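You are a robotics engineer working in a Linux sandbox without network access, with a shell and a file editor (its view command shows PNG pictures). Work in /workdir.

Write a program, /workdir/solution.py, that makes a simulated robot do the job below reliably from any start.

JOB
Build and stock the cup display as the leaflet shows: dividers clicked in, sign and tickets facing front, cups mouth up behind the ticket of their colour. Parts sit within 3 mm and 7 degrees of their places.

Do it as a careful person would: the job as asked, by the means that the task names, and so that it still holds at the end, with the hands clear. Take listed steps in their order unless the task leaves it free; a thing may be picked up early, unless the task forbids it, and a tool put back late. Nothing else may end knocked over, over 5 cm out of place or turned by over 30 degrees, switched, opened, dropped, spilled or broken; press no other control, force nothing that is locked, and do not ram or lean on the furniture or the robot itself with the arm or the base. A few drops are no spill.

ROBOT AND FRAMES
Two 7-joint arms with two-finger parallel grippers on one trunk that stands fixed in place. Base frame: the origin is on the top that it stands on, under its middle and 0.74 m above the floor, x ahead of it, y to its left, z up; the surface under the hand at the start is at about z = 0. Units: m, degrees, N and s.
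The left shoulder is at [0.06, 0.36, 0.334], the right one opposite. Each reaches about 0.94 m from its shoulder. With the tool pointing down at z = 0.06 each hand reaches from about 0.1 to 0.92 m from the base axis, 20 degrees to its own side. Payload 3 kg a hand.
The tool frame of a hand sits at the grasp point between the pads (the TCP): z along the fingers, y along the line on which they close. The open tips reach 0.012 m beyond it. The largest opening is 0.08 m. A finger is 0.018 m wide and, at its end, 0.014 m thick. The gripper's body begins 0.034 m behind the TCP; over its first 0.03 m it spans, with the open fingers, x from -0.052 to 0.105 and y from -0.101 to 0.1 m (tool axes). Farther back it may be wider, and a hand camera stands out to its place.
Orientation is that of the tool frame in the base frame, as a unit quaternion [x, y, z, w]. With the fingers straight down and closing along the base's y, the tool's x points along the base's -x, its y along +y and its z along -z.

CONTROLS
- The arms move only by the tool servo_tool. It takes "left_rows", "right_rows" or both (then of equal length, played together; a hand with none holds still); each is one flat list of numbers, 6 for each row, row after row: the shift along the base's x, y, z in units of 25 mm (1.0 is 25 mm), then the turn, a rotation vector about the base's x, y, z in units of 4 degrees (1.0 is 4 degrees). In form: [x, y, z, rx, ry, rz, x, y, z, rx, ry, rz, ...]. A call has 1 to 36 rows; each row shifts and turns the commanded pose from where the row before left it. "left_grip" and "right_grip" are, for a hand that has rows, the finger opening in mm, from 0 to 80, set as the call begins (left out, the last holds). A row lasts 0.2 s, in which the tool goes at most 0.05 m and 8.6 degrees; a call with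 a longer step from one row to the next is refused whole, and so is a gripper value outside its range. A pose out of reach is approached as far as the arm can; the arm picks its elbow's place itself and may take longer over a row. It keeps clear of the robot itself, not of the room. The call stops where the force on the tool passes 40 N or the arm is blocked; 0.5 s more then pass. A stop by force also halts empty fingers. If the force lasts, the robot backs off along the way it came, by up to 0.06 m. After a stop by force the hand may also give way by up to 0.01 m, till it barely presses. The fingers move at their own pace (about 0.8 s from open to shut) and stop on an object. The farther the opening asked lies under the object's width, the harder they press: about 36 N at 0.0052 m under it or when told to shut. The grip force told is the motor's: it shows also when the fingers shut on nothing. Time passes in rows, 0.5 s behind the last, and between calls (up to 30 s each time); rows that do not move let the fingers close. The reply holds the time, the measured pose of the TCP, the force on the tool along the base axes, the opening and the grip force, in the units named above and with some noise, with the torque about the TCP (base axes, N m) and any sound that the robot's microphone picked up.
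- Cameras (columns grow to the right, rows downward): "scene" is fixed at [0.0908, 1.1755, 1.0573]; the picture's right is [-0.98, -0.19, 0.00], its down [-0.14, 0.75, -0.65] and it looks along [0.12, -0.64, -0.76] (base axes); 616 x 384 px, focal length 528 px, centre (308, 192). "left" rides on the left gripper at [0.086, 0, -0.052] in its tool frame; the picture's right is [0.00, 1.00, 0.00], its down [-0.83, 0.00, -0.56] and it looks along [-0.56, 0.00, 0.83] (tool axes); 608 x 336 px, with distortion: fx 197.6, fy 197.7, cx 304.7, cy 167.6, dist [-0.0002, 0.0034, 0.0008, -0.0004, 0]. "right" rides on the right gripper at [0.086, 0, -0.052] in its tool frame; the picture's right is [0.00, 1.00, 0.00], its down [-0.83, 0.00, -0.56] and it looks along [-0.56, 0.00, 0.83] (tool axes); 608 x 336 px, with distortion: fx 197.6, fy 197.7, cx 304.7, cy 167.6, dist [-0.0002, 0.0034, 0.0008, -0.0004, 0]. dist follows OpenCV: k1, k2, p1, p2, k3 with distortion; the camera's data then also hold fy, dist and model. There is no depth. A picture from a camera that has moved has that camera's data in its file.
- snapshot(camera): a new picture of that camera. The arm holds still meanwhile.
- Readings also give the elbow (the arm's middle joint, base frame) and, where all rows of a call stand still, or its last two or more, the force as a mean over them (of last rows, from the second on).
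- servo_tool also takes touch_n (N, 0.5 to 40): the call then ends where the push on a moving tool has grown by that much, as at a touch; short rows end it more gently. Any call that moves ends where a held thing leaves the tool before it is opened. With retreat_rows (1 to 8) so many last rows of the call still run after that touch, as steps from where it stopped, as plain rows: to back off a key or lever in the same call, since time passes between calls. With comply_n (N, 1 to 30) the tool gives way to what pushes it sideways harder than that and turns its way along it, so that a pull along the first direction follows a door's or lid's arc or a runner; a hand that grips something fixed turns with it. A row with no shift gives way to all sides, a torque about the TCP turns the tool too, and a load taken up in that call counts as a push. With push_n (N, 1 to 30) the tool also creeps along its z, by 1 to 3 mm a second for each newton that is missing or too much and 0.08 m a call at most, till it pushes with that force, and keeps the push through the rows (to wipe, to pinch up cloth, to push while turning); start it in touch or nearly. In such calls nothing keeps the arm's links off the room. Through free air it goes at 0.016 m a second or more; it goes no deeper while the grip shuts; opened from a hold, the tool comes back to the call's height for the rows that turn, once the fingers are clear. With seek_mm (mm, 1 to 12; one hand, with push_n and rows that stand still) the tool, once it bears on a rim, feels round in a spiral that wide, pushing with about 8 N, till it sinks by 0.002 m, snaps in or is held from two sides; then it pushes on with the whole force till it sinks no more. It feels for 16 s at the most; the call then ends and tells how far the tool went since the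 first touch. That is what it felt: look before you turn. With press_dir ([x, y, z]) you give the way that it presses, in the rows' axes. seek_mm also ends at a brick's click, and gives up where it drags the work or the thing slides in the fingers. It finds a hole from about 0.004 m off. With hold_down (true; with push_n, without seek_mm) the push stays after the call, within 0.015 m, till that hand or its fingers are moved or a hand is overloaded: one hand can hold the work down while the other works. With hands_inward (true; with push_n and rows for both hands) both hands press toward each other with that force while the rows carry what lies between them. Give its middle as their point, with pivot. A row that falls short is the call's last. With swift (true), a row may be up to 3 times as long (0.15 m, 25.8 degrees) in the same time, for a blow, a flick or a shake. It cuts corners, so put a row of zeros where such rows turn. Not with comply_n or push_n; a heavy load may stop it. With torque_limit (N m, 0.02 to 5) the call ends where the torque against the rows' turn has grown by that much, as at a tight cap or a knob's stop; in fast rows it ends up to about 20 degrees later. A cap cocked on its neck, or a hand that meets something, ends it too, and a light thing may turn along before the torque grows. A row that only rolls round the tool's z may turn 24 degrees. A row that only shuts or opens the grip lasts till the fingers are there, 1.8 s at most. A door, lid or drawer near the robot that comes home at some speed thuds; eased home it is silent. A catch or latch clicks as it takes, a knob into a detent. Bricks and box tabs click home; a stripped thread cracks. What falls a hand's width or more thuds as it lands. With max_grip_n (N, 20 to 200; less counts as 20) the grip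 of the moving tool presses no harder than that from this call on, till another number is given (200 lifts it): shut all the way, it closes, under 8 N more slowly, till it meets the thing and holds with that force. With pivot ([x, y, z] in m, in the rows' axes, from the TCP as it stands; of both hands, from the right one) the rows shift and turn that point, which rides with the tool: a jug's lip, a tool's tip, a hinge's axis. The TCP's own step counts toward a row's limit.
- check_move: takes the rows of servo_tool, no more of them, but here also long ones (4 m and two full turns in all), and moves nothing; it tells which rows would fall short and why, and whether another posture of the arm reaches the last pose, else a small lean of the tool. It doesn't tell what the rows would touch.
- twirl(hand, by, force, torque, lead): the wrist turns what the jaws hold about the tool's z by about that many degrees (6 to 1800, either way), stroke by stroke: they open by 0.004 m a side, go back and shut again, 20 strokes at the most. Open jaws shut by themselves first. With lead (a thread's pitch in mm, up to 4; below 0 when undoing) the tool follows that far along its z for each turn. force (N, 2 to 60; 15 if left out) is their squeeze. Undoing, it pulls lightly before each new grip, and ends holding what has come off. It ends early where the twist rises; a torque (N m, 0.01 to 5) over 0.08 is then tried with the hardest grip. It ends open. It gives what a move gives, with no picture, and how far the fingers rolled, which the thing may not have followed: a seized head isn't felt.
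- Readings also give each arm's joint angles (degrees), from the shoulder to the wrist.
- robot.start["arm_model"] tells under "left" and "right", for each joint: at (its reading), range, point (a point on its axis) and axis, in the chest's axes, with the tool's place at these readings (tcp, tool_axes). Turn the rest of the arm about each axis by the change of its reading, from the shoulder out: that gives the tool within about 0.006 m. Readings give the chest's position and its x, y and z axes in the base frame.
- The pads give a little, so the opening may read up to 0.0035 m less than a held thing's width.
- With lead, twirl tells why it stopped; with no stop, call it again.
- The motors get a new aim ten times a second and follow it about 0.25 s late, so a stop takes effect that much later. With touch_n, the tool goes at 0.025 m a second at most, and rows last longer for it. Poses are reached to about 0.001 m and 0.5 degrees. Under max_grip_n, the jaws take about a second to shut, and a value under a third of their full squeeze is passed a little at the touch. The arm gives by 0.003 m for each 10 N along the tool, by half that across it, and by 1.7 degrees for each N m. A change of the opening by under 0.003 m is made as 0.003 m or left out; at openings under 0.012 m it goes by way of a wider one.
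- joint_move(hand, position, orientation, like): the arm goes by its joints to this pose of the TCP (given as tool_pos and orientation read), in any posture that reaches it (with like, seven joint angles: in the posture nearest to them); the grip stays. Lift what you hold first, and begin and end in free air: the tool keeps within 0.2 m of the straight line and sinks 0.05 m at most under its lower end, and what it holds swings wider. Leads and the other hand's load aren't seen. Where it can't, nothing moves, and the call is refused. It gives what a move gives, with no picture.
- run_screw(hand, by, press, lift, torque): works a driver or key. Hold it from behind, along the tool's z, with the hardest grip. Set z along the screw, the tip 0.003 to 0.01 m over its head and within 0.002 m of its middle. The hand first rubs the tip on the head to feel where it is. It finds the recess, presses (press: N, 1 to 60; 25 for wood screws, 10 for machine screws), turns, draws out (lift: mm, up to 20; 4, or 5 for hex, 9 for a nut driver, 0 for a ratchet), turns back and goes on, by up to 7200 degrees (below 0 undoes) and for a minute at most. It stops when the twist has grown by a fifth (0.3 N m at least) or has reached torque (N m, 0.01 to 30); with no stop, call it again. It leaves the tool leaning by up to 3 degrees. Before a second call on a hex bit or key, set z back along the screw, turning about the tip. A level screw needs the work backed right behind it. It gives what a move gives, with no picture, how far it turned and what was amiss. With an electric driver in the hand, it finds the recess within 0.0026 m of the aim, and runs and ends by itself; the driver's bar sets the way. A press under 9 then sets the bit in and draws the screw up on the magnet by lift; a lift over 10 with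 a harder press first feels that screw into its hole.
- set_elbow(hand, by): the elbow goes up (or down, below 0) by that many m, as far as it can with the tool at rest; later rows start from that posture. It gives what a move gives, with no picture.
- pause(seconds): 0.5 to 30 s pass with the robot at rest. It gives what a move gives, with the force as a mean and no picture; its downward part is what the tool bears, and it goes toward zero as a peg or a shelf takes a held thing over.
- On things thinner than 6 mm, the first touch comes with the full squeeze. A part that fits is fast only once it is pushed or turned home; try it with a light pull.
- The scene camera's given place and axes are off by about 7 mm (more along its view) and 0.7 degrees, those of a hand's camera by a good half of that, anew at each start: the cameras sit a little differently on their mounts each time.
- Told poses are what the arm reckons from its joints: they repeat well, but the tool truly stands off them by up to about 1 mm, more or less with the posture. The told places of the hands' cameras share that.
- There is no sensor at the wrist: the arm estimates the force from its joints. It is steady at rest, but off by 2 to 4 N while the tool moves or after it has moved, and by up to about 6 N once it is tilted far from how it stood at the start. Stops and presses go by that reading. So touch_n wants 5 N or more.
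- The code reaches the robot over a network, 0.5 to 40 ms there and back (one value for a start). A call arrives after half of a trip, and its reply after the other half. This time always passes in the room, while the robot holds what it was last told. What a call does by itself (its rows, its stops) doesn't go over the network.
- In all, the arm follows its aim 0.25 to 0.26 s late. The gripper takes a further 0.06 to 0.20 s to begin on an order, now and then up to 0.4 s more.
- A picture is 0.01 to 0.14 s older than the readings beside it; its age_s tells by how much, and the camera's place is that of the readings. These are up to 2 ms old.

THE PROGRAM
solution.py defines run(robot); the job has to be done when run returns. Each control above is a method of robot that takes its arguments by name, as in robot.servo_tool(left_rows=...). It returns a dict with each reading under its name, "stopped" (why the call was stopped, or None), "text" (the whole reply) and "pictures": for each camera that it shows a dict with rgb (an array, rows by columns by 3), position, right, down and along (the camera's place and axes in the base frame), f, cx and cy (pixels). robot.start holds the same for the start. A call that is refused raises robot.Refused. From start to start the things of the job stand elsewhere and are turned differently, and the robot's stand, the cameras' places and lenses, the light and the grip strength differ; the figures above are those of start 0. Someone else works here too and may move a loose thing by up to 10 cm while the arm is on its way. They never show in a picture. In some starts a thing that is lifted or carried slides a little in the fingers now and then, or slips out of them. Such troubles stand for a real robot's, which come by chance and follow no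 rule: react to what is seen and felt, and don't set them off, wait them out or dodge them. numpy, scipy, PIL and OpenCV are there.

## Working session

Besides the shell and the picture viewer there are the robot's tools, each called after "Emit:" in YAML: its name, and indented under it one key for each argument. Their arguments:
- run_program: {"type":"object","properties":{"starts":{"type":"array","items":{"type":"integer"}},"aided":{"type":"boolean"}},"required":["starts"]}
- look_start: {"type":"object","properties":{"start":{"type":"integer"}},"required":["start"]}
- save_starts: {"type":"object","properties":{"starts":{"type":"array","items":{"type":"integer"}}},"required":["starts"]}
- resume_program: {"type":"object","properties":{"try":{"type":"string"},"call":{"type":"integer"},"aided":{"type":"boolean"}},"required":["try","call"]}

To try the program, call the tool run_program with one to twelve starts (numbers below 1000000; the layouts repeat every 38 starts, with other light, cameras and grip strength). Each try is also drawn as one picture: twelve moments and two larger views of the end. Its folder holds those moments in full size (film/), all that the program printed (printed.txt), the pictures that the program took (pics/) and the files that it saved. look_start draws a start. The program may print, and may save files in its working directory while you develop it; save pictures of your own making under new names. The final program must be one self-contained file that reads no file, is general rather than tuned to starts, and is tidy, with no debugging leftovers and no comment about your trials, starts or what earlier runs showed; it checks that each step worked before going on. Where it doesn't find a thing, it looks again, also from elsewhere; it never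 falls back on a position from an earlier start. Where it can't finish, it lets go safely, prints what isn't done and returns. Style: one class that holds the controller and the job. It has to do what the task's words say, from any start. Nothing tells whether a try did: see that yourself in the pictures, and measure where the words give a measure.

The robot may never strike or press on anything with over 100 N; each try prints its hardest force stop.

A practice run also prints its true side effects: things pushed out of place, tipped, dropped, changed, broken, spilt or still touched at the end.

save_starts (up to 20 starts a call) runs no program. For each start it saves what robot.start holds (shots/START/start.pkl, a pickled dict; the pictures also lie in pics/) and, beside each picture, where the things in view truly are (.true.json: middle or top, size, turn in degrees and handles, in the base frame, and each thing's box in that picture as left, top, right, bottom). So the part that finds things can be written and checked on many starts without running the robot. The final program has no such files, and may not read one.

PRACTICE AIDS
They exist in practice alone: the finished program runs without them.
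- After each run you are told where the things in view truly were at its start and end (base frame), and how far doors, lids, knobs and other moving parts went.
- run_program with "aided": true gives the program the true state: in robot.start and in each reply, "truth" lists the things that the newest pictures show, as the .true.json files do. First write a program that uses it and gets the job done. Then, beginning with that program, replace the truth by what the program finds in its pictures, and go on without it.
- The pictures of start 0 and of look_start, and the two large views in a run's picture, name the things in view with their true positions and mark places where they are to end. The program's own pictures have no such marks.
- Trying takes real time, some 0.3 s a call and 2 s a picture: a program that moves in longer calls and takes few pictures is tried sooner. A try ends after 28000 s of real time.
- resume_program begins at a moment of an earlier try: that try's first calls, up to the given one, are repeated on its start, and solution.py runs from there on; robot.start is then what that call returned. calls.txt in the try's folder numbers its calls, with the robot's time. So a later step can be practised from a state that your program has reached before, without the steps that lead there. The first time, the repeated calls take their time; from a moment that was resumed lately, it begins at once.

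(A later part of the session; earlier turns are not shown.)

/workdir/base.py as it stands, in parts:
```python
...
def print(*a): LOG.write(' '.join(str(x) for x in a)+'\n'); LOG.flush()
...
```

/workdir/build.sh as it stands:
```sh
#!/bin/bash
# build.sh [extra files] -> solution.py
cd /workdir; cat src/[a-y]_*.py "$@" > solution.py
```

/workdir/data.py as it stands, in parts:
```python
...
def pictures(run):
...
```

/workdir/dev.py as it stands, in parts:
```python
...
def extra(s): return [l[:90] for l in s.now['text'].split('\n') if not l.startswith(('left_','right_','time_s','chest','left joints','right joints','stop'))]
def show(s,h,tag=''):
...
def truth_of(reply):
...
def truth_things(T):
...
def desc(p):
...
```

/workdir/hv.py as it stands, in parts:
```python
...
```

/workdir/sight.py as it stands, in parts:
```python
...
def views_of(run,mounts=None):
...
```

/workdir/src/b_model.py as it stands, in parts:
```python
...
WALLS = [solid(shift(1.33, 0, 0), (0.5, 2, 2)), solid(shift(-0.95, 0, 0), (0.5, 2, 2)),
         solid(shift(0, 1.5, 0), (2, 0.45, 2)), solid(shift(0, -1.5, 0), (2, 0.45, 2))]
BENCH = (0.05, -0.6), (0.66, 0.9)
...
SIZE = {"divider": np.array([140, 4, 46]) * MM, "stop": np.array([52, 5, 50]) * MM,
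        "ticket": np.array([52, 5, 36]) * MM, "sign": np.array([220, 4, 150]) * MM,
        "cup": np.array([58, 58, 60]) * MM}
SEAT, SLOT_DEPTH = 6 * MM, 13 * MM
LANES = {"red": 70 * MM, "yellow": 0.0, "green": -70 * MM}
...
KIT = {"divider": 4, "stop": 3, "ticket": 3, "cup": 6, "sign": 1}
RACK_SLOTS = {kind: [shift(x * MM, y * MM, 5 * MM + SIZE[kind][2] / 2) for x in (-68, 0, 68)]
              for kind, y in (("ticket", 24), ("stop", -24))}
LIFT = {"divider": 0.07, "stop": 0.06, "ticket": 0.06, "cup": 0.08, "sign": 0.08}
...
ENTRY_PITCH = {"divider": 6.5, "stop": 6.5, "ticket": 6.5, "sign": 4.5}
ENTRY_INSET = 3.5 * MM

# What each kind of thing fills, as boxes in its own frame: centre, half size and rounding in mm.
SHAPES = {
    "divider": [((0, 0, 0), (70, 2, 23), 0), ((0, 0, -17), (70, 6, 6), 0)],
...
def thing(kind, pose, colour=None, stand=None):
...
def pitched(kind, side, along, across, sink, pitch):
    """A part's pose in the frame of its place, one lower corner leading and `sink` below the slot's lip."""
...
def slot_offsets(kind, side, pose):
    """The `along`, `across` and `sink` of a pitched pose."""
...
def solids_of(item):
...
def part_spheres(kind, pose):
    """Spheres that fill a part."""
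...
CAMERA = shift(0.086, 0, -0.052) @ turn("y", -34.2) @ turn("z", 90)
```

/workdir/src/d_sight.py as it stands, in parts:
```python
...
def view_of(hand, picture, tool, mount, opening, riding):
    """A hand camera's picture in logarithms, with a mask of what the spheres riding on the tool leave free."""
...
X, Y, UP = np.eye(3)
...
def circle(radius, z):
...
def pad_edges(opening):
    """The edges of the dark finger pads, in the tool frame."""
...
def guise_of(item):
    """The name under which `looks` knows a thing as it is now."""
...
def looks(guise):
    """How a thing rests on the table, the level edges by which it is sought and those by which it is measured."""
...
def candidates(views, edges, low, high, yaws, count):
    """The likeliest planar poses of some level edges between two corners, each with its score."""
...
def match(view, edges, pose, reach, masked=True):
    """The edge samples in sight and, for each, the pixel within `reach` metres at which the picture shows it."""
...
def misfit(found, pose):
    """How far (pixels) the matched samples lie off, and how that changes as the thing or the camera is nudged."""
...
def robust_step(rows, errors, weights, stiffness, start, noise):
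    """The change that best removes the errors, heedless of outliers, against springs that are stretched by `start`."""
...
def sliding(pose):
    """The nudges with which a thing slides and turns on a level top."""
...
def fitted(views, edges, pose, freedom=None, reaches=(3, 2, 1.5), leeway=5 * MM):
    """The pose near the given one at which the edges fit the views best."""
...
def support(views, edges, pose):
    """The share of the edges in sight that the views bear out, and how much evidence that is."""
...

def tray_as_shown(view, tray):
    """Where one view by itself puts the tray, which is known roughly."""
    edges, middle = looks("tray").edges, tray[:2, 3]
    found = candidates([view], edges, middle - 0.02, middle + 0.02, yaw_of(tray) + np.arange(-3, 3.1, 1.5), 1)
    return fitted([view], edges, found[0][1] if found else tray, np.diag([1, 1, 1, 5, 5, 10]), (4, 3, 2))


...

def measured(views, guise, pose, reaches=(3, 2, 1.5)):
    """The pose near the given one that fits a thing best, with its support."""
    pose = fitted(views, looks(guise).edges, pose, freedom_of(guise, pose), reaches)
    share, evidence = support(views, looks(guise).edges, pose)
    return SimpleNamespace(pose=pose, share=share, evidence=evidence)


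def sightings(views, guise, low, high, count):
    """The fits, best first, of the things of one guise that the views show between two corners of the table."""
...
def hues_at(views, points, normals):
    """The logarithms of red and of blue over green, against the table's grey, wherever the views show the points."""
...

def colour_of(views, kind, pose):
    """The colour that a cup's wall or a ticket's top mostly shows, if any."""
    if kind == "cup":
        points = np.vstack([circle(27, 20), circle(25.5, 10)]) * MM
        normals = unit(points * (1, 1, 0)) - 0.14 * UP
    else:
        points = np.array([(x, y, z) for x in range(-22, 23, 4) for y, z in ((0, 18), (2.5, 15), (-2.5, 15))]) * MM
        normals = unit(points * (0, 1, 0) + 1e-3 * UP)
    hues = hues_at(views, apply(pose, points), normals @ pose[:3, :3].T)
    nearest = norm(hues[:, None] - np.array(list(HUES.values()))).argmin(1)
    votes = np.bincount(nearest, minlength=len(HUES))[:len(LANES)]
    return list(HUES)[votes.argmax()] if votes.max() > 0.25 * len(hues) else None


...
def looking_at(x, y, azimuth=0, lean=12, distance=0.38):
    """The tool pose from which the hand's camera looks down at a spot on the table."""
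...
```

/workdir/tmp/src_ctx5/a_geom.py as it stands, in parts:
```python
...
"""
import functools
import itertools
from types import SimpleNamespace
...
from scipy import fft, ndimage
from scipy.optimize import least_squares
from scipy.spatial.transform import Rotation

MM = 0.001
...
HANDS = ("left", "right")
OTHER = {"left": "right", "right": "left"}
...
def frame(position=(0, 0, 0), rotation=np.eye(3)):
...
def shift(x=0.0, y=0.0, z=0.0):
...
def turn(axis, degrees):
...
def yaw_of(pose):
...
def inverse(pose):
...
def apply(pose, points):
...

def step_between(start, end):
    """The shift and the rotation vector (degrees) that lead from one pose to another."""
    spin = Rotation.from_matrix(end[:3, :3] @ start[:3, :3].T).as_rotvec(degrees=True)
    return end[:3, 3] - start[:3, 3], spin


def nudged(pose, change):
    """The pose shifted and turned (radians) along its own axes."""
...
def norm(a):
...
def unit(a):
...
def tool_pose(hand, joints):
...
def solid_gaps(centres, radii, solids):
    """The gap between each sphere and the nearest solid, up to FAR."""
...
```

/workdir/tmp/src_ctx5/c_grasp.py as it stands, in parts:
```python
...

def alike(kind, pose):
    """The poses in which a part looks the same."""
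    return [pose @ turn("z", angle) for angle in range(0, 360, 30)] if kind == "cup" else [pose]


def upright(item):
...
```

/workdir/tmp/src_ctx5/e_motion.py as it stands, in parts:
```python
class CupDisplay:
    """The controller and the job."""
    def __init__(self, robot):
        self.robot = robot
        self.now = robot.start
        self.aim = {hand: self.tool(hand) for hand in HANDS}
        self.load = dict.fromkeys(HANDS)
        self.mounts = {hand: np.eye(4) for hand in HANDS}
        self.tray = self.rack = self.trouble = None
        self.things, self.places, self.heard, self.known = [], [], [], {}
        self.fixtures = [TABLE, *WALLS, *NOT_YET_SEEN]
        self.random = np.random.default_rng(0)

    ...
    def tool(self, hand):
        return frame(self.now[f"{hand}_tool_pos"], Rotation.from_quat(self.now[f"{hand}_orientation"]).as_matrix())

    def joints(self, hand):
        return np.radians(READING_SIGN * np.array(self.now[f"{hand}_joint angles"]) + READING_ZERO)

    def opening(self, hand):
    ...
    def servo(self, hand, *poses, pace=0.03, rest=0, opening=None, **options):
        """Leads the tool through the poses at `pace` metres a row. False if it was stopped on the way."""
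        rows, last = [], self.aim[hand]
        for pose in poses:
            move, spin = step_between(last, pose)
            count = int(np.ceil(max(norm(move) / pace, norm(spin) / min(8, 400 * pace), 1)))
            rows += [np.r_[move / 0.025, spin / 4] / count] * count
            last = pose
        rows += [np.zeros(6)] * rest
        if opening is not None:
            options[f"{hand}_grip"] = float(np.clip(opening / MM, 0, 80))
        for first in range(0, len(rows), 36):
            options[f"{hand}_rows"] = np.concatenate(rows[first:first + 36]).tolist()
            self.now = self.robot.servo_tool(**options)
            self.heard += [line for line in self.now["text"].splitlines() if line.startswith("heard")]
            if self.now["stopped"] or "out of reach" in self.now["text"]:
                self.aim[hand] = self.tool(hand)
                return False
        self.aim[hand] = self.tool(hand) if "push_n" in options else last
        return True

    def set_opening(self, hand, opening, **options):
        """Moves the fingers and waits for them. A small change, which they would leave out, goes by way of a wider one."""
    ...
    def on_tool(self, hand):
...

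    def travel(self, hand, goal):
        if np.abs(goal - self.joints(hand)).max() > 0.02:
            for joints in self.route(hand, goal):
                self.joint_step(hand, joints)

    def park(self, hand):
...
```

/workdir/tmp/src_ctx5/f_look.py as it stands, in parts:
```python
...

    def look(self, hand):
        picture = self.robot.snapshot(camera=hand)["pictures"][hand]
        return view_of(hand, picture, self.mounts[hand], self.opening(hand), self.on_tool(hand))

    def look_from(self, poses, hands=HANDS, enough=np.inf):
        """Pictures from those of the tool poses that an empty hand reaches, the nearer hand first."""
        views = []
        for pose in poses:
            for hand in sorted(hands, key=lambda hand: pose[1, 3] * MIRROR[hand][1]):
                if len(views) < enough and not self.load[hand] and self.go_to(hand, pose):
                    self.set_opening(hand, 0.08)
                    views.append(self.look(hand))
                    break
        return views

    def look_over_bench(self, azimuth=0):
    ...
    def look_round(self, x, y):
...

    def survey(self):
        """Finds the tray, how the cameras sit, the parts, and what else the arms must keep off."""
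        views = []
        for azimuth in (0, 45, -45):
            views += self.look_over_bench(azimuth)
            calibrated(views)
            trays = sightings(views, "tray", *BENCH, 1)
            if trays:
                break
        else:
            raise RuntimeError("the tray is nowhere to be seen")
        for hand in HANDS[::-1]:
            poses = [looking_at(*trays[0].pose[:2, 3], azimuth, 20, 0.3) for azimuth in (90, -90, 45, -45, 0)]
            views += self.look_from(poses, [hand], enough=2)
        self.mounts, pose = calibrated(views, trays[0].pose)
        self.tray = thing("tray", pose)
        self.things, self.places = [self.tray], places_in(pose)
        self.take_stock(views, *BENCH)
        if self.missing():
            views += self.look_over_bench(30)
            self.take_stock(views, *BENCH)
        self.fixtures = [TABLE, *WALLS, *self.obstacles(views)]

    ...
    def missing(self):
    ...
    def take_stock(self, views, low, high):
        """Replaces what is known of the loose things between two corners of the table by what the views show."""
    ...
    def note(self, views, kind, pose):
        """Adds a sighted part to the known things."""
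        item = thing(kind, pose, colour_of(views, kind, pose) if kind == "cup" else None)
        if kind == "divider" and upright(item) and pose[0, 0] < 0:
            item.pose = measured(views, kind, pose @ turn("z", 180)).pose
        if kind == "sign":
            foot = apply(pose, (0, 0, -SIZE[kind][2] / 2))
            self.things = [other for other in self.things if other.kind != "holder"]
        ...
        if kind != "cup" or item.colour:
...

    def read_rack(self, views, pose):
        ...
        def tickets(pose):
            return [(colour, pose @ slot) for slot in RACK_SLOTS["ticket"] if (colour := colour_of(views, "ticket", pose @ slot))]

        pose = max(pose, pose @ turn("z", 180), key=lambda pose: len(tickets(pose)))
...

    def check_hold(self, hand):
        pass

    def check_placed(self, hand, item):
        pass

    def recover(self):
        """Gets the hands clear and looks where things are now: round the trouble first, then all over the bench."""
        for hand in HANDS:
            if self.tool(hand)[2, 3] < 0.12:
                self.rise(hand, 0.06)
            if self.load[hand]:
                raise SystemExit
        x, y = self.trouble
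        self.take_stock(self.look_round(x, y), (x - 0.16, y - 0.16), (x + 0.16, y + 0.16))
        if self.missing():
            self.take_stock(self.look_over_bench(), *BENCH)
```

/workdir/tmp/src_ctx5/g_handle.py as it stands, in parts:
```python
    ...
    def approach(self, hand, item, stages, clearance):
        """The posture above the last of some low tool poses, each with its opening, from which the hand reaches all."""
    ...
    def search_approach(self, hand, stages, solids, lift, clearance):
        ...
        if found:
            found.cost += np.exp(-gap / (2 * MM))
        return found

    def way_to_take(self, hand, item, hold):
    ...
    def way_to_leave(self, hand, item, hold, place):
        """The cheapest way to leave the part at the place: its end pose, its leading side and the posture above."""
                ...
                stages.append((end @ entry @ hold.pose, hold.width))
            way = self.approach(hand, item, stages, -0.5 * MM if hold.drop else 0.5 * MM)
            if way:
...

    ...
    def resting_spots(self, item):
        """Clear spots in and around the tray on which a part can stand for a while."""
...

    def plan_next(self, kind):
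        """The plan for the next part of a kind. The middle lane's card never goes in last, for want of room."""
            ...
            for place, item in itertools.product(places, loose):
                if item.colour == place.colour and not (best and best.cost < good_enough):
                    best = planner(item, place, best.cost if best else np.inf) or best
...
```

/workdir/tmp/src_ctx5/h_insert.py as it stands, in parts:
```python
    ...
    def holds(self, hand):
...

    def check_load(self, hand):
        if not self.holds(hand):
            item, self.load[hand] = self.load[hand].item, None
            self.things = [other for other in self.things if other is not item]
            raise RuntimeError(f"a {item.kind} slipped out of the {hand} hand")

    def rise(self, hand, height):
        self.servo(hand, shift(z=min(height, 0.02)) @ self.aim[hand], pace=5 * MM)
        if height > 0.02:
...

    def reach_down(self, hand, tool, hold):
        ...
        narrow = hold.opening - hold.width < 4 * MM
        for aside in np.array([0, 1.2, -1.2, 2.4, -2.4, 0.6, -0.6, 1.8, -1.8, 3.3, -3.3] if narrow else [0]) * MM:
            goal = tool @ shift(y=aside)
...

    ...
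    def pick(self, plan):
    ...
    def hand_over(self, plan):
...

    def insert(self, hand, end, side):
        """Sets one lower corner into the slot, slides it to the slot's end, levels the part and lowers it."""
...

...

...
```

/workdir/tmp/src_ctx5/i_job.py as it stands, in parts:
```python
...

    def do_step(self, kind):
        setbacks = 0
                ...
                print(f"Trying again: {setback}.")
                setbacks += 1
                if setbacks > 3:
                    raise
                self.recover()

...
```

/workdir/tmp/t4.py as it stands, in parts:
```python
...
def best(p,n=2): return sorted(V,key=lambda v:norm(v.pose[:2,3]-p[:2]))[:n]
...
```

View /workdir/tmp/m.png

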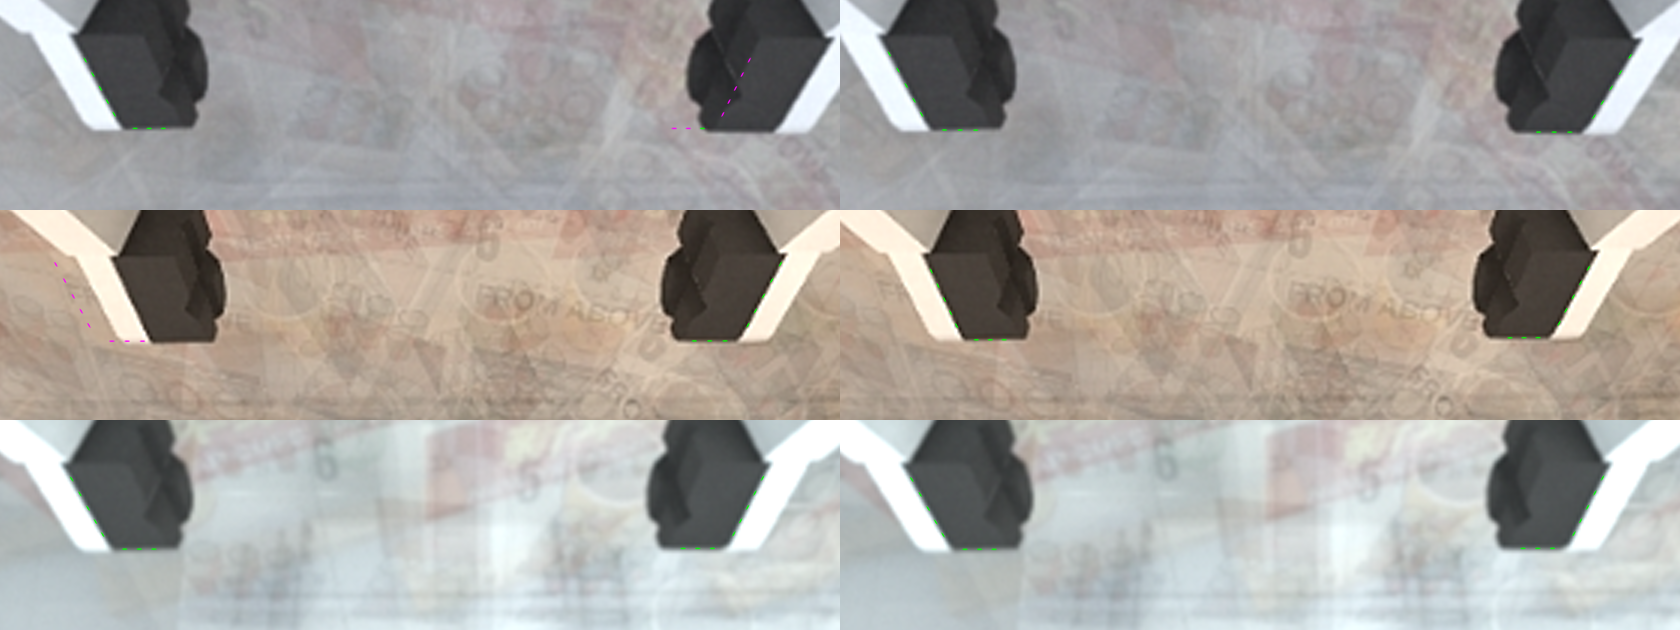

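```bash
cd /workdir && python3 - <<'E'
p='/workdir/src/d_sight.py'; s=open(p).read()
old=s[s.index('def tray_as_shown('):s.index('def measured(')]
new='''def align_by_pads(views):
    """Corrects one camera's views roughly, by the finger pads, which stay put in the mean of its pictures."""
    mean, edges = copy.copy(views[0]), pad_edges(views[0].opening)
    mean.image, mean.free, mean.pose = sum(view.image for view in views) / len(views), mean.free | 1, CAMERA
    fits = [fitted([mean], edges, frame(offset), np.eye(6)[:, :3], (4, 3, 1.5))
            for offset in itertools.product((0, -6 * MM, 6 * MM), repeat=3)]
    tool = max(fits, key=lambda fit: support([mean], edges, fit)[1])
    for view in views:
        view.pose = view.tool @ inverse(tool) @ CAMERA


def calibrated(views, tray):
    """How each camera sits on its hand, from the pads and the tray together, and the tray's pose."""
    mounts = {hand: next((inverse(view.tool) @ view.pose for view in views if view.hand == hand), CAMERA)
              for hand in HANDS}
    stiffness, total = np.r_[np.full(3, 0.05), np.tile(np.repeat((6 * MM, 0.006), 3), 2)] ** -2, np.zeros(15)
    for reach in (5, 4, 3, 2, 2, 1.5):
        blocks = [np.zeros((0, 17))]
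        for view in views:
            targets = [(match(view, pad_edges(view.opening), view.tool, 1.5 * MM, masked=False), view.tool,
                        4 / sum(other.hand == view.hand for other in views), 0)]
            if norm(view.pose[:2, 3] - tray[:2, 3]) < 0.3:
                targets.append((match(view, looks("tray").edges, tray, reach * MM), tray, 0.1, 1))
            for found, pose, weight, free in targets:
                if found:
                    errors, own, camera = misfit(found, pose)
                    blocks.append(np.c_[errors, weight * found.weight, free * own @ sliding(pose),
                                        camera * (view.hand == "left"), camera * (view.hand == "right")])
        table = np.vstack(blocks)
        change = robust_step(table[:, 2:], table[:, 0], table[:, 1], stiffness, total, 0.5 * reach)
        total, tray = total + change, nudged(tray, sliding(tray) @ change[:3])
        mounts = {hand: nudged(mounts[hand], part) for hand, part in zip(HANDS, change[3:].reshape(2, 6))}
        for view in views:
            view.pose = view.tool @ mounts[view.hand]
    return mounts, tray


'''
s=s.replace(old,new); open(p,'w').write(s)
p='/workdir/src/a_geom.py'; s=open(p).read()
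s=s.replace("import functools\n","import copy\nimport functools\n").replace("from scipy.optimize import least_squares\n",""); open(p,'w').write(s)
E
./build.sh && cat > tmp/t23.py <<'E'
import sys,time; sys.path.insert(0,'/workdir')
from hv import *
np.set_printoptions(suppress=True,linewidth=200)
for run in sys.argv[1:]:
    A=views_of(run)[:18]; V=A[:14]; t=time.time(); L=looks('tray')
    for h in HANDS:
        W=[v for v in A if v.hand==h]
        if W: align_by_pads(W)
    M0={v.hand:inverse(v.tool)@v.pose for v in V}
    c=sightings(V,'tray',*BENCH,3)
    M,tray=calibrated(A,c[0].pose)
    print(run,[round(float(f.merit),2) for f in c],(tray[:2,3]*1e3).round(1),round(yaw_of(tray),2),'share %.2f'%support(A,L.edges,tray)[0],[(((inverse(CAMERA)@M0[h])[:3,3]*1e3).round(0).tolist(),((inverse(CAMERA)@M[h])[:3,3]*1e3).round(0).tolist()) for h in M0],round(time.time()-t))
E
python3 tmp/t23.py 030_start0 030_start9 030_start3 030_start12 030_start14 030_start17 029_start1 029_start2 029_start3 029_start7 029_start8 029_start11 | sed 's/\.0//g'
```

```text
030_start0 [0.85] [302. 329.] -0 share 0.93 [([4, -4, -5], [4, -3, -5]), ([0, -1, -3], [0, -1, -3])] 1
030_start9 [0.91, 0.61] [301.  129.3] 04 share 0.96 [([3, 3, 5], [2, 3, 5]), ([-3, -3, -3], [-3, -3, -3])] 1
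030_start3 [0.69] [302.2 128.3] -05 share 0.96 [([2, -0, 6], [2, -0, 6]), ([0, -3, -5], [0, -4, -5])] 1Traceback (most recent call last):
  File "/workdir/tmp/t23.py", line 11, in <module>
    M,tray=calibrated(A,c[0].pose)
                        ~^^^
IndexError: list index out of range
```

```bash
cd /workdir && cat > tmp/t23.py <<'E'
import sys,time; sys.path.insert(0,'/workdir')
from hv import *
np.set_printoptions(suppress=True,linewidth=200)
for run in sys.argv[1:]:
    A=views_of(run)[:18]; V=A[:14]; t=time.time(); L=looks('tray')
    for h in HANDS:
        W=[v for v in A if v.hand==h]
        if W: align_by_pads(W)
    M0={v.hand:inverse(v.tool)@v.pose for v in V}
    c=candidates(V,L.sought,*BENCH,L.yaws,3)
    M,tray=calibrated(A,c[0][1])
    print(run,[round(float(f[0]),2) for f in c],(tray[:2,3]*1e3).round(1),round(yaw_of(tray),2),'share %.2f'%support(A,L.edges,tray)[0],[(((inverse(CAMERA)@M0[h])[:3,3]*1e3).round().astype(int).tolist(),((inverse(CAMERA)@M[h])[:3,3]*1e3).round().astype(int).tolist()) for h in M0],round(time.time()-t))
E
python3 tmp/t23.py 030_start12 030_start14 030_start17 029_start1 029_start2 029_start3 029_start7 029_start8 029_start11
```

```text
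030_start12 [0.54, 0.36, 0.35] [302.7  30.1] -0.18 share 0.80 [([2, -3, 2], [2, -3, 2]), ([4, -1, -2], [3, -1, -2])] 1
030_start14 [0.81, 0.55, 0.53] [302. 129.] -0.14 share 0.94 [([4, 1, -5], [4, 1, -5]), ([-2, -2, 5], [-1, -3, 5])] 1
030_start17 [0.65, 0.43, 0.43] [302.4 128.4] -0.13 share 0.83 [([-2, 2, 0], [-2, 2, 0]), ([2, 0, 0], [3, -1, 0])] 1
029_start1 [0.85, 0.58, 0.55] [301.8 331.3] -0.04 share 0.95 [([1, -1, 8], [1, -1, 8]), ([0, -2, 7], [0, -2, 7])] 1
029_start2 [0.69, 0.48, 0.44] [300.7 329.1] 0.05 share 0.94 [([0, -2, 0], [-1, -1, -1]), ([2, 0, -3], [2, -1, -3])] 1
029_start3 [0.7, 0.48, 0.43] [302.  128.5] 0.05 share 0.96 [([2, 0, 6], [2, 0, 6]), ([0, -3, -5], [0, -4, -5])] 1
029_start7 [0.8, 0.55, 0.53] [302.2  30.2] 0.01 share 0.91 [([0, -6, -2], [0, -6, -2]), ([-2, 2, -1], [-2, 2, -1])] 1
029_start8 [0.78, 0.53, 0.48] [300.6 430.5] 0.04 share 0.95 [([5, 1, -1], [5, 0, 0])] 1
029_start11 [0.76, 0.53, 0.5] [302.2 229.8] 0.09 share 0.96 [([-1, 1, 5], [-1, 1, 5]), ([3, 0, 7], [2, 0, 7])] 1
```

```bash
cd /workdir && python3 - <<'E'
def sub(p,*pairs):
    s=open(p).read()
    for a,b in pairs:
        if isinstance(a,tuple):
            i=s.index(a[0]); j=s.index(a[1],i) if a[1] else len(s); s=s[:i]+b+s[j:]
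        else:
            assert s.count(a)==1,(p,a,s.count(a)); s=s.replace(a,b)
    open(p,'w').write(s)
open('/workdir/ed.py','w').write('''def sub(p,*pairs):
    p='/workdir/'+p; s=open(p).read()
    for a,b in pairs:
        if isinstance(a,tuple):
            i=s.index(a[0]); j=s.index(a[1],i) if a[1] else len(s); s=s[:i]+b+s[j:]
        else:
            assert s.count(a)==1,(p,a,s.count(a)); s=s.replace(a,b)
    open(p,'w').write(s)
''')
sub('src/a_geom.py',('def step_between(','''def tool_in(reply, hand):
    return frame(reply[f"{hand}_tool_pos"], Rotation.from_quat(reply[f"{hand}_orientation"]).as_matrix())


def step_between('''))
sub('src/b_model.py',('ENTRY_INSET = 3.5 * MM\n','''ENTRY_INSET = 3.5 * MM
PROBES = np.array([0, 1.2, -1.2, 2.4, -2.4, 0.6, -0.6, 1.8, -1.8, 3.4, -3.4]) * MM
TOLERANCE = 2.6 * MM
'''))
sub('src/c_grasp.py',('def alike(','''def fingertip_on(end, hold):
    """The tool pose, turned as in the grasp, at which one shut finger rests on the middle of a divider's top."""
    axes = (end @ hold.pose)[:3, :3]
    tip = (np.clip(-0.05 * axes[2, 0], -9 * MM, 9 * MM), 7 * MM, 12 * MM)
    return frame(apply(end, SIZE["divider"] / 2 * UP) - axes @ tip, axes)


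def alike('''))
sub('src/e_motion.py',
('self.mounts = {hand: np.eye(4) for hand in HANDS}','self.mounts = dict.fromkeys(HANDS, CAMERA)'),
('self.things, self.places, self.heard, self.known = [], [], [], {}','self.things, self.places, self.shunned, self.known = [], [], [], {}\n        self.snapped, self.last_goal = False, None'),
(('        return frame(self.now[f"{hand}_tool_pos"]','\n\n    def joints'),'        return tool_in(self.now, hand)'),
('''            self.heard += [line for line in self.now["text"].splitlines() if line.startswith("heard")]\n''','''            self.snapped |= any(line.startswith("heard") and "snap" in line for line in self.now["text"].splitlines())\n'''),
('''    def travel(self, hand, goal):
''','''    def travel(self, hand, goal):
        self.last_goal = hand, tool_pose(hand, goal)
'''),
('''        if found:
            self.park(OTHER[hand])
            self.travel(hand, found.joints)
        return bool(found)
''','''        if found:
            self.park(OTHER[hand])
            try:
                self.travel(hand, found.joints)
            except RuntimeError:
                return False
        return bool(found)
'''))
sub('src/f_look.py',
(('    def look(self, hand):','    def look_from'),'''    def look(self, hand):
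        reply = self.robot.snapshot(camera=hand)
        return view_of(hand, reply["pictures"][hand], tool_in(reply, hand), self.mounts[hand],
                       self.opening(hand), self.on_tool(hand))

'''),
(('    def survey(self):','        self.tray = thing('),'''    def find_tray(self, views):
        """Adds close views of what looks most like the tray and calibrates the cameras on it. Its pose, if it is the tray."""
        def align():
            for hand in {view.hand for view in views}:
                align_by_pads([view for view in views if view.hand == hand])

        align()
        model = looks("tray")
        for _, pose in candidates(views, model.sought, *BENCH, model.yaws, 1):
            for hand in HANDS[::-1]:
                poses = [looking_at(*pose[:2, 3], azimuth, 20, 0.3) for azimuth in (90, -90, 45, -45, 0)]
                views += self.look_from(poses, [hand], enough=2)
            align()
            mounts, pose = calibrated(views, pose)
            if support(views, model.edges, pose)[0] > model.merit:
                self.mounts = mounts
                return pose
        return None

    def survey(self):
        """Finds the tray, how the cameras sit, the parts, and what else the arms must keep off."""
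        views = []
        for azimuth in (0, 45, -45):
            views += self.look_over_bench(azimuth)
            if (pose := self.find_tray(views)) is not None:
                break
        else:
            raise RuntimeError("the tray is nowhere to be seen")
'''),
('''            return [(colour, pose @ slot) for slot in RACK_SLOTS["ticket"] if (colour := colour_of(views, "ticket", pose @ slot))]
''','''            shares = [{colour: measured(views, f"{colour} ticket", pose @ slot, (2, 1.5)).share for colour in LANES}
                      for slot in RACK_SLOTS["ticket"]]
            return [(max(share, key=share.get), pose @ slot)
                    for slot, share in zip(RACK_SLOTS["ticket"], shares) if max(share.values()) > 0.4]
'''),
('colour_of(views, kind, pose) if kind','colour_of(views, pose) if kind'),
(('    def check_hold(',None),'''    def check_placed(self, hand, item):
        """Whether a part that was just let go stands where it should. A slot itself holds a card true."""
        if item.kind in ("divider", "stop"):
            return True
        views, guesses = [self.look(hand)], [item.pose]
        if item.kind == "sign":
            views = self.look_round(*item.pose[:2, 3])
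            foot = shift(z=SIZE["sign"][2] / 2)
            guesses = [item.pose @ inverse(foot) @ turn("x", lean) @ foot for lean in range(-6, 7, 2)]
        fit = max((measured(views, guise_of(item), guess, (5, 3, 2, 1.5)) for guess in guesses), key=lambda fit: fit.evidence)
        if fit.share < 0.35:
            raise RuntimeError(f"a {item.kind} is not where it was let go")
        if item.kind == "ticket":
            return True
        aim, item.pose = item.pose, fit.pose
        return norm(fit.pose[:3, 3] - aim[:3, 3]) < TOLERANCE
'''))
sub('src/d_sight.py',(('def colour_of(','    nearest = '),'''def colour_of(views, pose):
    """The colour that a cup's wall mostly shows, if any."""
    points = np.vstack([circle(27, 20), circle(25.5, 10)]) * MM
    hues = hues_at(views, apply(pose, points), (unit(points * (1, 1, 0)) - 0.14 * UP) @ pose[:3, :3].T)
'''))
sub('src/g_handle.py',
('''            found.cost += np.exp(-gap / (2 * MM))
''','''            found.cost += np.exp(-gap / (2 * MM))
            found.cost += 2 * sum(hand == other and np.abs(pose - poses[-1]).max() < 0.05 for other, pose in self.shunned)
'''),
('''            way = self.approach(hand, item, stages, -0.5''','''            if side and item.kind == "divider":
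                stages.insert(0, (fingertip_on(end, hold), 0))
            way = self.approach(hand, item, stages, -0.5'''),
('''                if item.colour == place.colour and not (best and best.cost < good_enough):''','''                if item.colour == place.colour and self.vacant(place, item) and not (best and best.cost < good_enough):'''),
('''    def plan_next(self, kind):''','''    def vacant(self, place, item):
        """Whether no other loose part lies on the place."""
        others = [row for other in self.things if other.kind in KIT and not other.place and other is not item
                  for row in solids_of(other)]
        spheres = part_spheres(item.kind, place.pose)
        return solid_gaps(spheres[:, :3], spheres[:, 3], [WALLS[0], *others]).min() > 0

    def plan_next(self, kind):'''))
sub('src/h_insert.py',
(('    def check_load(','    def rise('),'''    def check_load(self, hand):
        if self.load[hand] and not self.holds(hand):
            item, self.load[hand] = self.load[hand].item, None
            self.things = [other for other in self.things if other is not item]
            self.trouble = self.tool(hand)[:2, 3]
            raise RuntimeError(f"a {item.kind} slipped out of the {hand} hand")

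'''),
('np.array([0, 1.2, -1.2, 2.4, -2.4, 0.6, -0.6, 1.8, -1.8, 3.3, -3.3] if narrow else [0]) * MM','PROBES if narrow else PROBES[:1]'),
(('    def insert(',None),'''    def feel(self, hand, goal):
        """Lowers the tool to the goal. True if it bears on something first, which one more short step has to confirm."""
        while not self.servo(hand, goal, touch_n=5, pace=1.2 * MM):
            here = self.tool(hand)
            if not self.now["stopped"]:
                raise RuntimeError(f"the {hand} arm fell short")
            self.servo(hand, shift(z=-2 * MM) @ here, rest=1)
            self.check_load(hand)
            if here[2, 3] - self.tool(hand)[2, 3] < 1 * MM:
                self.servo(hand, here)
                return True
            if self.tool(hand)[2, 3] < goal[2, 3]:
                break
        return False

    def insert(self, hand, end, side):
        """Sets one lower corner into the slot, slides it to the slot's end, levels the part and lowers it."""
        load = self.load[hand]
        kind, pitch = load.item.kind, ENTRY_PITCH[load.item.kind]

        def tool_at(along, across, sink, pitch=pitch):
            return end @ pitched(kind, side, along, across, sink, pitch) @ inverse(load.pose)

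        def felt():
            return slot_offsets(kind, side, inverse(end) @ self.tool(hand) @ load.pose)

        # The part may have slid in the fingers: a touch beyond the slot's end tells how low it hangs.
        if not self.servo(hand, tool_at(4 * MM, 0, -20 * MM), touch_n=12):
            raise RuntimeError(f"the {kind} met something above its slot")
        if self.feel(hand, tool_at(4 * MM, 0, 2.5 * MM)):
            load.pose = load.pose @ shift(z=felt()[2])
        for across in PROBES:
            self.servo(hand, tool_at(*felt()[:2], -3 * MM), tool_at(-ENTRY_INSET, across, -3 * MM), pace=3 * MM)
            if not self.feel(hand, tool_at(-ENTRY_INSET, across, 4 * MM)) or felt()[2] > 2 * MM:
                break
        else:
            raise RuntimeError(f"the {kind} did not find its slot")
        sink = min(felt()[2] - 0.5 * MM, 3.5 * MM)
        for _ in range(3):
            if felt()[0] < -1.5 * MM:
                self.servo(hand, tool_at(6 * MM, across, sink), touch_n=5, pace=1 * MM)
        along = felt()[0]
        self.servo(hand, tool_at(along, across, sink, 0), pace=2 * MM)
        if kind == "sign":
            # Left upright it might fall back in its wide slot, so it is leant on the front lip.
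            across += 3.2 * MM
            self.servo(hand, tool_at(along, across, sink, 0), pace=2 * MM)
        bottom = SLOT_DEPTH - load.hold.drop
        self.feel(hand, tool_at(along - 0.3 * MM, across, bottom + (0 if load.hold.drop else 3 * MM), 0))
        if felt()[2] < bottom - 3 * MM:
            raise RuntimeError(f"the {kind} jams in its slot")

    def click_in(self, hand, leave):
        """Presses on a divider with one shut finger, ever harder, until it is heard to snap home."""
        tool = fingertip_on(leave.end, leave.hold)
        self.set_opening(hand, 0, max_grip_n=200)
        self.servo(hand, shift(z=0.012) @ tool, touch_n=12)
        if self.feel(hand, shift(z=-4 * MM) @ tool):
            touching = self.tool(hand)
            for depth in np.arange(4, 13, 2) * MM:
                if self.snapped or not self.servo(hand, shift(z=-depth) @ touching, pace=2 * MM, rest=2):
                    break
        self.servo(hand, shift(z=0.05) @ tool, pace=0.01)
        if not self.snapped:
            raise RuntimeError("a divider did not click in")

    def set_down(self, hand, end):
        tool = end @ inverse(self.load[hand].pose)
        if not self.servo(hand, shift(z=0.02) @ tool, touch_n=8, pace=0.01):
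            raise RuntimeError("the part met something above its place")
        self.feel(hand, shift(z=-3 * MM) @ tool)

    def put(self, leave):
        hand = leave.hand
        item = self.load[hand].item
        self.travel(hand, leave.joints)
        self.trouble = leave.end[:2, 3]
        self.check_load(hand)
        if leave.side:
            self.insert(hand, leave.end, leave.side)
        else:
            self.set_down(hand, leave.end)
        self.set_opening(hand, leave.hold.release)
        self.load[hand], item.pose, item.stand = None, leave.end, None
        self.rise(hand, LIFT[item.kind])

    def put_back(self, hand):
        """Frees a hand that could not finish: the part goes back to where it was, or onto a clear spot."""
        item, hold = self.load[hand].item, self.load[hand].hold
        origin = [] if item.stand else [SimpleNamespace(pose=item.pose, slotted=item.kind == "sign")]
        self.known = {}
        for spot in itertools.chain(origin, self.resting_spots(item)):
            if leave := self.way_to_leave(hand, item, hold, spot):
                return self.put(leave)
        raise RuntimeError(f"there is nowhere to leave the {item.kind}")

    def carry_out(self, plan):
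        item, leave = plan.item, plan.leave
        self.pick(plan)
        if plan.meeting:
            self.hand_over(plan)
        self.snapped = False
        self.put(leave)
        final = any(plan.place is place for place in self.places)
        if final and item.kind == "divider" and not self.snapped:
            self.click_in(leave.hand, leave)
        if self.check_placed(leave.hand, item) and final:
            plan.place.item, item.place = item, plan.place
'''))
sub('src/i_job.py',('    def do_step(','''    def recover(self):
        """Gets the hands clear and empty, and looks where things are now: round the trouble first, then all over the bench."""
        for hand in HANDS:
            self.servo(hand, rest=2)
            if self.tool(hand)[2, 3] < 0.1 or self.load[hand]:
                self.rise(hand, 0.05)
            with contextlib.suppress(RuntimeError):
                self.check_load(hand)
            if self.load[hand]:
                self.put_back(hand)
        x, y = self.trouble
        self.take_stock(self.look_round(x, y), (x - 0.16, y - 0.16), (x + 0.16, y + 0.16))
        if self.missing():
            self.take_stock(self.look_over_bench(), *BENCH)

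    def do_step('''),
('''                setbacks += 1
''','''                setbacks += 1
                self.shunned.append(self.last_goal)
'''))
sub('src/a_geom.py',('import copy\n','import contextlib\nimport copy\n'))
E
cat > probe.py <<'E'
SEEN={}
_look=CupDisplay.look
def look(s,h):
    class R:
        def snapshot(_,camera):
            r=robot.snapshot(camera=camera); s.truth=truth_things(truth_of(r))
            for t in truth_of(r): SEEN[(t['name'],tuple(t['centre']))]=t
            return r
    robot,s.robot=s.robot,R()
    try: v=_look(s,h)
    finally: s.robot=robot
    META.append(dict(h=h,opening=v.opening,pose=v.pose.tolist(),tool=v.tool.tolist(),tag=getattr(s,'tag',''),load=s.load[h] and (s.load[h].item.kind,s.load[h].item.colour,s.load[h].pose.tolist()),
                     things=[(t.kind,t.colour,t.pose.tolist(),bool(t.place)) for t in s.things],truth=[(t.kind,t.colour,t.pose.tolist(),t.raw) for t in s.truth]))
    return v
META=[]; LAST={}
def dump():
    import json; json.dump(META,open('meta.json','w'))
def nearest(seen,item,pos):
    c=[t for t in seen if t.kind==item.kind and t.colour==item.colour]
    return min(c,key=lambda t:norm(t.pose[:3,3]-pos),default=None)
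def err(seen,item,P=None):
    P=item.pose if P is None else P; t=nearest(seen,item,P[:3,3])
    if not t or norm(t.pose[:3,3]-P[:3,3])>.03: return None,'?'
    d=P[:3,:3].T@(t.pose[:3,3]-P[:3,3]); return norm(d),f"{mm(d).tolist()} y{(yaw_of(t.pose)-yaw_of(P)+90)%180-90 if item.kind!='cup' else 0:.0f} t{t.raw[1]}".replace(', ',',')
def wrap(name,after,before=None):
    old=getattr(CupDisplay,name)
    def f(s,*a,**k):
        s.tag=name; b=before and before(s,*a); r=old(s,*a,**k); s.result,s.before=r,b; after(s,*a); return r
    setattr(CupDisplay,name,f)
_support=support
def support(*a):
    LAST['share']=r=_support(*a); return r
def after_survey(s):
    T=truth_things(SEEN.values()); E=[err(T,t) for t in s.things if t.kind in KIT]
    log('SURVEY tray',mm(s.tray.pose[:2,3]),'%.2f'%yaw_of(s.tray.pose),'missing',s.missing(),'maxerr',mm(max([e for e,_ in E if e is not None] or [0])),'unmatched',sum(e is None for e,_ in E),'fixtures',len(s.fixtures),'lying',sum(t.kind=='divider' and not upright(t) for t in s.things),f"{s.now['time_s']:.0f}s {_time.time()-T0:.0f}r")
def after_again(s,h,item): log('  seen',item.kind,err(s.truth,item)[1],'share %.2f'%LAST['share'][0])
def after_placed(s,h,item):
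    if item.kind in('divider','stop'): s.look(h)
    e,t=err(s.truth,item,s.before); log('  placed',item.kind,t,'fit',mm((inverse(s.before)@item.pose)[:3,3]),'share %.2f'%LAST['share'][0],s.result,'BAD' if e and e>.0027 else ''); dump()
CupDisplay.look=look
wrap('survey',after_survey); wrap('look_again',after_again); wrap('check_placed',after_placed,lambda s,h,item:item.pose)
_rec=CupDisplay.recover
def recover(s):
    log(f"  RECOVER {s.now['time_s']:.0f}s",_tb.format_exc().splitlines()[-1],(s.now['stopped'] or '')[:90],[(h[0],mm(s.tool(h)[:3,3]),mm(s.opening(h))) for h in HANDS if s.tool(h)[2,3]<.4]); s.tag='recover'; SEEN.clear(); old=list(s.things)
    try: _rec(s)
    finally: dump()
    for t in truth_things(SEEN.values()):
        e=min((norm(o.pose[:3,3]-t.pose[:3,3]) for o in old if o.kind==t.kind),default=1)
        if e>.004: log('    truth',t.kind,t.colour,mm(t.pose[:3,3]),t.raw,'off',mm(e),'now',mm(min((norm(o.pose[:3,3]-t.pose[:3,3]) for o in s.things if o.kind==t.kind),default=1)))
    log('    missing',s.missing())
CupDisplay.recover=recover
_feel=CupDisplay.feel
def feel(s,h,goal):
    c,s.ctx=getattr(s,'ctx',None),None; s.quiet=[]
    try: r=_feel(s,h,goal)
    finally: q,s.quiet,s.ctx=s.quiet,None,c
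    if c:
        end,side=c; L=s.load[h]; log('    feel',r,mm(slot_offsets(L.item.kind,side,inverse(end)@s.tool(h)@L.pose)),q)
    else: log('    feel',r,'left',mm(s.tool(h)[2,3]-goal[2,3]),q)
    return r
CupDisplay.feel=feel
_servo=CupDisplay.servo
def servo(s,h,*poses,**k):
    z=s.tool(h)[2,3]; sn=s.snapped; r=_servo(s,h,*poses,**k); heard=[e for e in extra(s) if 'heard' in e]
    if getattr(s,'quiet',None) is not None:
        if k.get('rest'): s.quiet.append((float(mm(z-s.tool(h)[2,3])),round(s.now[h+'_ft_force'][2])))
        if heard: s.quiet.append(heard)
    elif getattr(s,'tag','')=='click_in' and k.get('rest')==2: log('    press',mm(s.tool(h)[2,3]),np.round(s.now[h+'_ft_force']).astype(int),heard or '')
    elif getattr(s,'ctx',None) and k.get('touch_n')==5:
        end,side=s.ctx; L=s.load[h]; log('    along',r,mm(slot_offsets(L.item.kind,side,inverse(end)@s.tool(h)@L.pose)))
    elif s.now['stopped'] or extra(s): show(s,h,'  !')
    return r
CupDisplay.servo=servo
_insert=CupDisplay.insert
def insert(s,hand,end,side):
    s.ctx=(end,side); p=s.load[hand].pose; L=s.load[hand]
    try: return _insert(s,hand,end,side)
    finally:
        s.ctx=None; d=(inverse(p)@L.pose)[2,3]
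        if abs(d)>.002: log('    SLID',mm(d))
CupDisplay.insert=insert
wrap('click_in',lambda *a:None)
_co=CupDisplay.carry_out
def carry_out(s,p):
    log(f"[{s.now['time_s']:.0f}s {_time.time()-T0:.0f}r]",desc(p)); return _co(s,p)
CupDisplay.carry_out=carry_out
def run(robot):
    s=CupDisplay(robot)
    try:
        s.survey()
        for kind in KIT:
            try: s.do_step(kind)
            except RuntimeError as e: log('GIVE UP',kind,e)
        for h in HANDS: s.park(h)
    except BaseException: log('CRASH',_tb.format_exc()[-700:])
    dump(); log('end',s.now['time_s'],round(_time.time()-T0),'placed',sum(bool(p.item) for p in s.places))
E
cat mock.py plantest.py; grep -n "X, Y, UP" src/*.py
```

```text
import pickle, numpy as np
from scipy.spatial.transform import Rotation
class Mock:
    class Refused(Exception): pass
    def __init__(s,S,start):
        s.S=S; s.start=pickle.load(open(f'/workdir/shots/{start}/start.pkl','rb')); s.st=dict(s.start); s.calls=0; s.jm=0
        s.q={h:np.radians(S.READING_SIGN*np.array(s.st[h+'_joint angles'])+S.READING_ZERO) for h in S.HANDS}
    def out(s,stopped=None):
        S=s.S; s.st=dict(s.st); s.calls+=1
        for h in S.HANDS:
            T=S.tool_pose(h,s.q[h]); s.st[h+'_tool_pos']=T[:3,3]; s.st[h+'_orientation']=Rotation.from_matrix(T[:3,:3]).as_quat()
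            s.st[h+'_joint angles']=(np.degrees(s.q[h])-S.READING_ZERO)*S.READING_SIGN
        s.st['stopped']=stopped; s.st['text']=''; return s.st
    def joint_move(s,hand,position,orientation,like):
        s.jm+=1; s.q[hand]=np.radians(s.S.READING_SIGN*np.array(like)+s.S.READING_ZERO); return s.out()
    def servo_tool(s,**k):
        S=s.S
        for h in S.HANDS:
            if h+'_grip' in k: s.st[h+'_width']=k[h+'_grip']/1000
            for r in np.reshape(k.get(h+'_rows',[]),(-1,6)):
                T=S.tool_pose(h,s.q[h]); T[:3,3]+=r[:3]*.025; T[:3,:3]=Rotation.from_rotvec(r[3:]*4,degrees=True).as_matrix()@T[:3,:3]
                s.q[h]=S.follow(h,s.q[h],T,1)[0][0]
        return s.out()
    def snapshot(s,camera): return s.out()
import sys,json,time; sys.path.insert(0,'/workdir')
from solution import *
import solution as S, mock
def load_truth(k):
    T={}
    for c in ['scene','left','right']:
        for t in json.load(open(f'/workdir/shots/{k}/pics/000_{c}.true.json'))['things']: T[(t['name'],tuple(t['centre']))]=t
    return list(T.values())
def tray_y(things):
    c=sorted((t for t in things if t.kind=='cup' and t.colour=='green'),key=lambda t:t.pose[0,3])[0]
    return .33+round((c.pose[1,3]-.148)/.05)*.05
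verbose='-v' in sys.argv
for k in [int(a) for a in sys.argv[1:] if a.isdigit()]:
    m=mock.Mock(S,k); s=CupDisplay(m); s.fixtures=[TABLE,*WALLS]; s.things=complete(truth_things(load_truth(k))); y=tray_y(s.things)
    s.tray=thing('tray',planar(.302,y,0)); s.things.append(s.tray); s.places=places_in(s.tray.pose); s.park('left'); s.park('right'); t0=time.time()
    s.fixtures+=[solid(shift(.615,y+.1,.133)@turn('y',35.6)@shift(.05),(.06,.22,.17))]
    out=[]
    only=[a for a in sys.argv if a in SIZE]
    for kind in KIT:
        o=[]
        if only and kind not in only: s.things=[t for t in s.things if t.kind!=kind or list(KIT).index(kind)>list(KIT).index(only[0])]
        while (not only or kind in only) and any(t.kind==kind and not t.place for t in s.things):
            rack=[t for t in s.things if t.kind=='rack'][0]; d=kind in('stop','ticket') and s.plan_drag(rack)
            if d: o.append(f'DRAG{mm(d.step[:2])}'); s.move_stand(rack,frame(d.step)@rack.pose)
            try: p=s.plan_next(kind)
            except RuntimeError as e:
                o.append('FAIL'); s.things=[t for t in s.things if t.kind!=kind or t.place]; break
            if verbose: print(desc(p),round(time.time()-t0))
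            p.item.pose=p.leave.end; p.item.stand=None
            if any(p.place is q for q in s.places): p.place.item=p.item; p.item.place=p.place; o.append(('H' if p.meeting else '')+('e' if p.leave.hold.drop else '')+'%.1f'%p.cost)
            else: o.append('stand')
        for q in s.places:
            if q.kind==kind and not q.item and not (only and list(KIT).index(kind)>list(KIT).index(only[0])): q.item=thing(kind,q.pose,q.colour); q.item.place=q; s.things.append(q.item)
        out.append(kind[0]+':'+','.join(o))
    print(k,'y%.2f'%y,' '.join(out),'t',round(time.time()-t0),flush=True)
src/d_sight.py:51:X, Y, UP = np.eye(3)
```

```bash
cd /workdir && ./build.sh dev.py probe.py && python3 -m pyflakes solution.py 2>/dev/null | head; (timeout 500 python3 plantest.py 0 1 2 3 4 5 6 7 8 9 10 11 divider > tmp/pa.txt 2>&1 &  timeout 500 python3 plantest.py 12 13 15 19 25 27 32 33 34 divider > tmp/pb.txt 2>&1; wait); cat tmp/pa.txt tmp/pb.txt | sed 's/ s: t: c: s://'
```

```text
0 y0.33 d:2.0,2.3,3.7 t 5
1 y0.33 d:2.0,2.5,H1.1 t 3
2 y0.33 d:2.7,3.2,2.5 t 7
3 y0.13 d:1.8,1.1,H1.9 t 1
4 y-0.02 d:1.4,1.9,0.9 t 2
5 y0.13 d:0.9,1.0,2.7 t 1
6 y-0.07 d:1.1,1.4,H0.8 t 1
7 y0.03 d:1.2,1.0,1.0,1.9 t 1
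8 y0.43 d:2.5,2.4,2.3 t 4
9 y0.13 d:0.9,1.0,2.3 t 1
10 y0.43 d:2.4,2.9,2.5 t 4
11 y0.18 d:1.9,2.0,2.1,3.8 t 5
12 y0.03 d:1.2,0.9,H1.1 t 0
13 y0.03 d:1.2,0.9,1.1,1.2 t 0
15 y0.43 d:2.5,2.4,2.3,1.8 t 6
19 y0.13 d:1.1,2.5,H0.9 t 1
25 y0.43 d:2.5,3.1,2.3 t 5
27 y-0.07 d:1.7,H1.2 t 1
32 y0.23 d:1.9,2.8,2.5,H1.2 t 7
33 y0.03 d:1.2,1.0,0.9 t 0
34 y0.43 d:2.7,2.9,2.8 t 5
```

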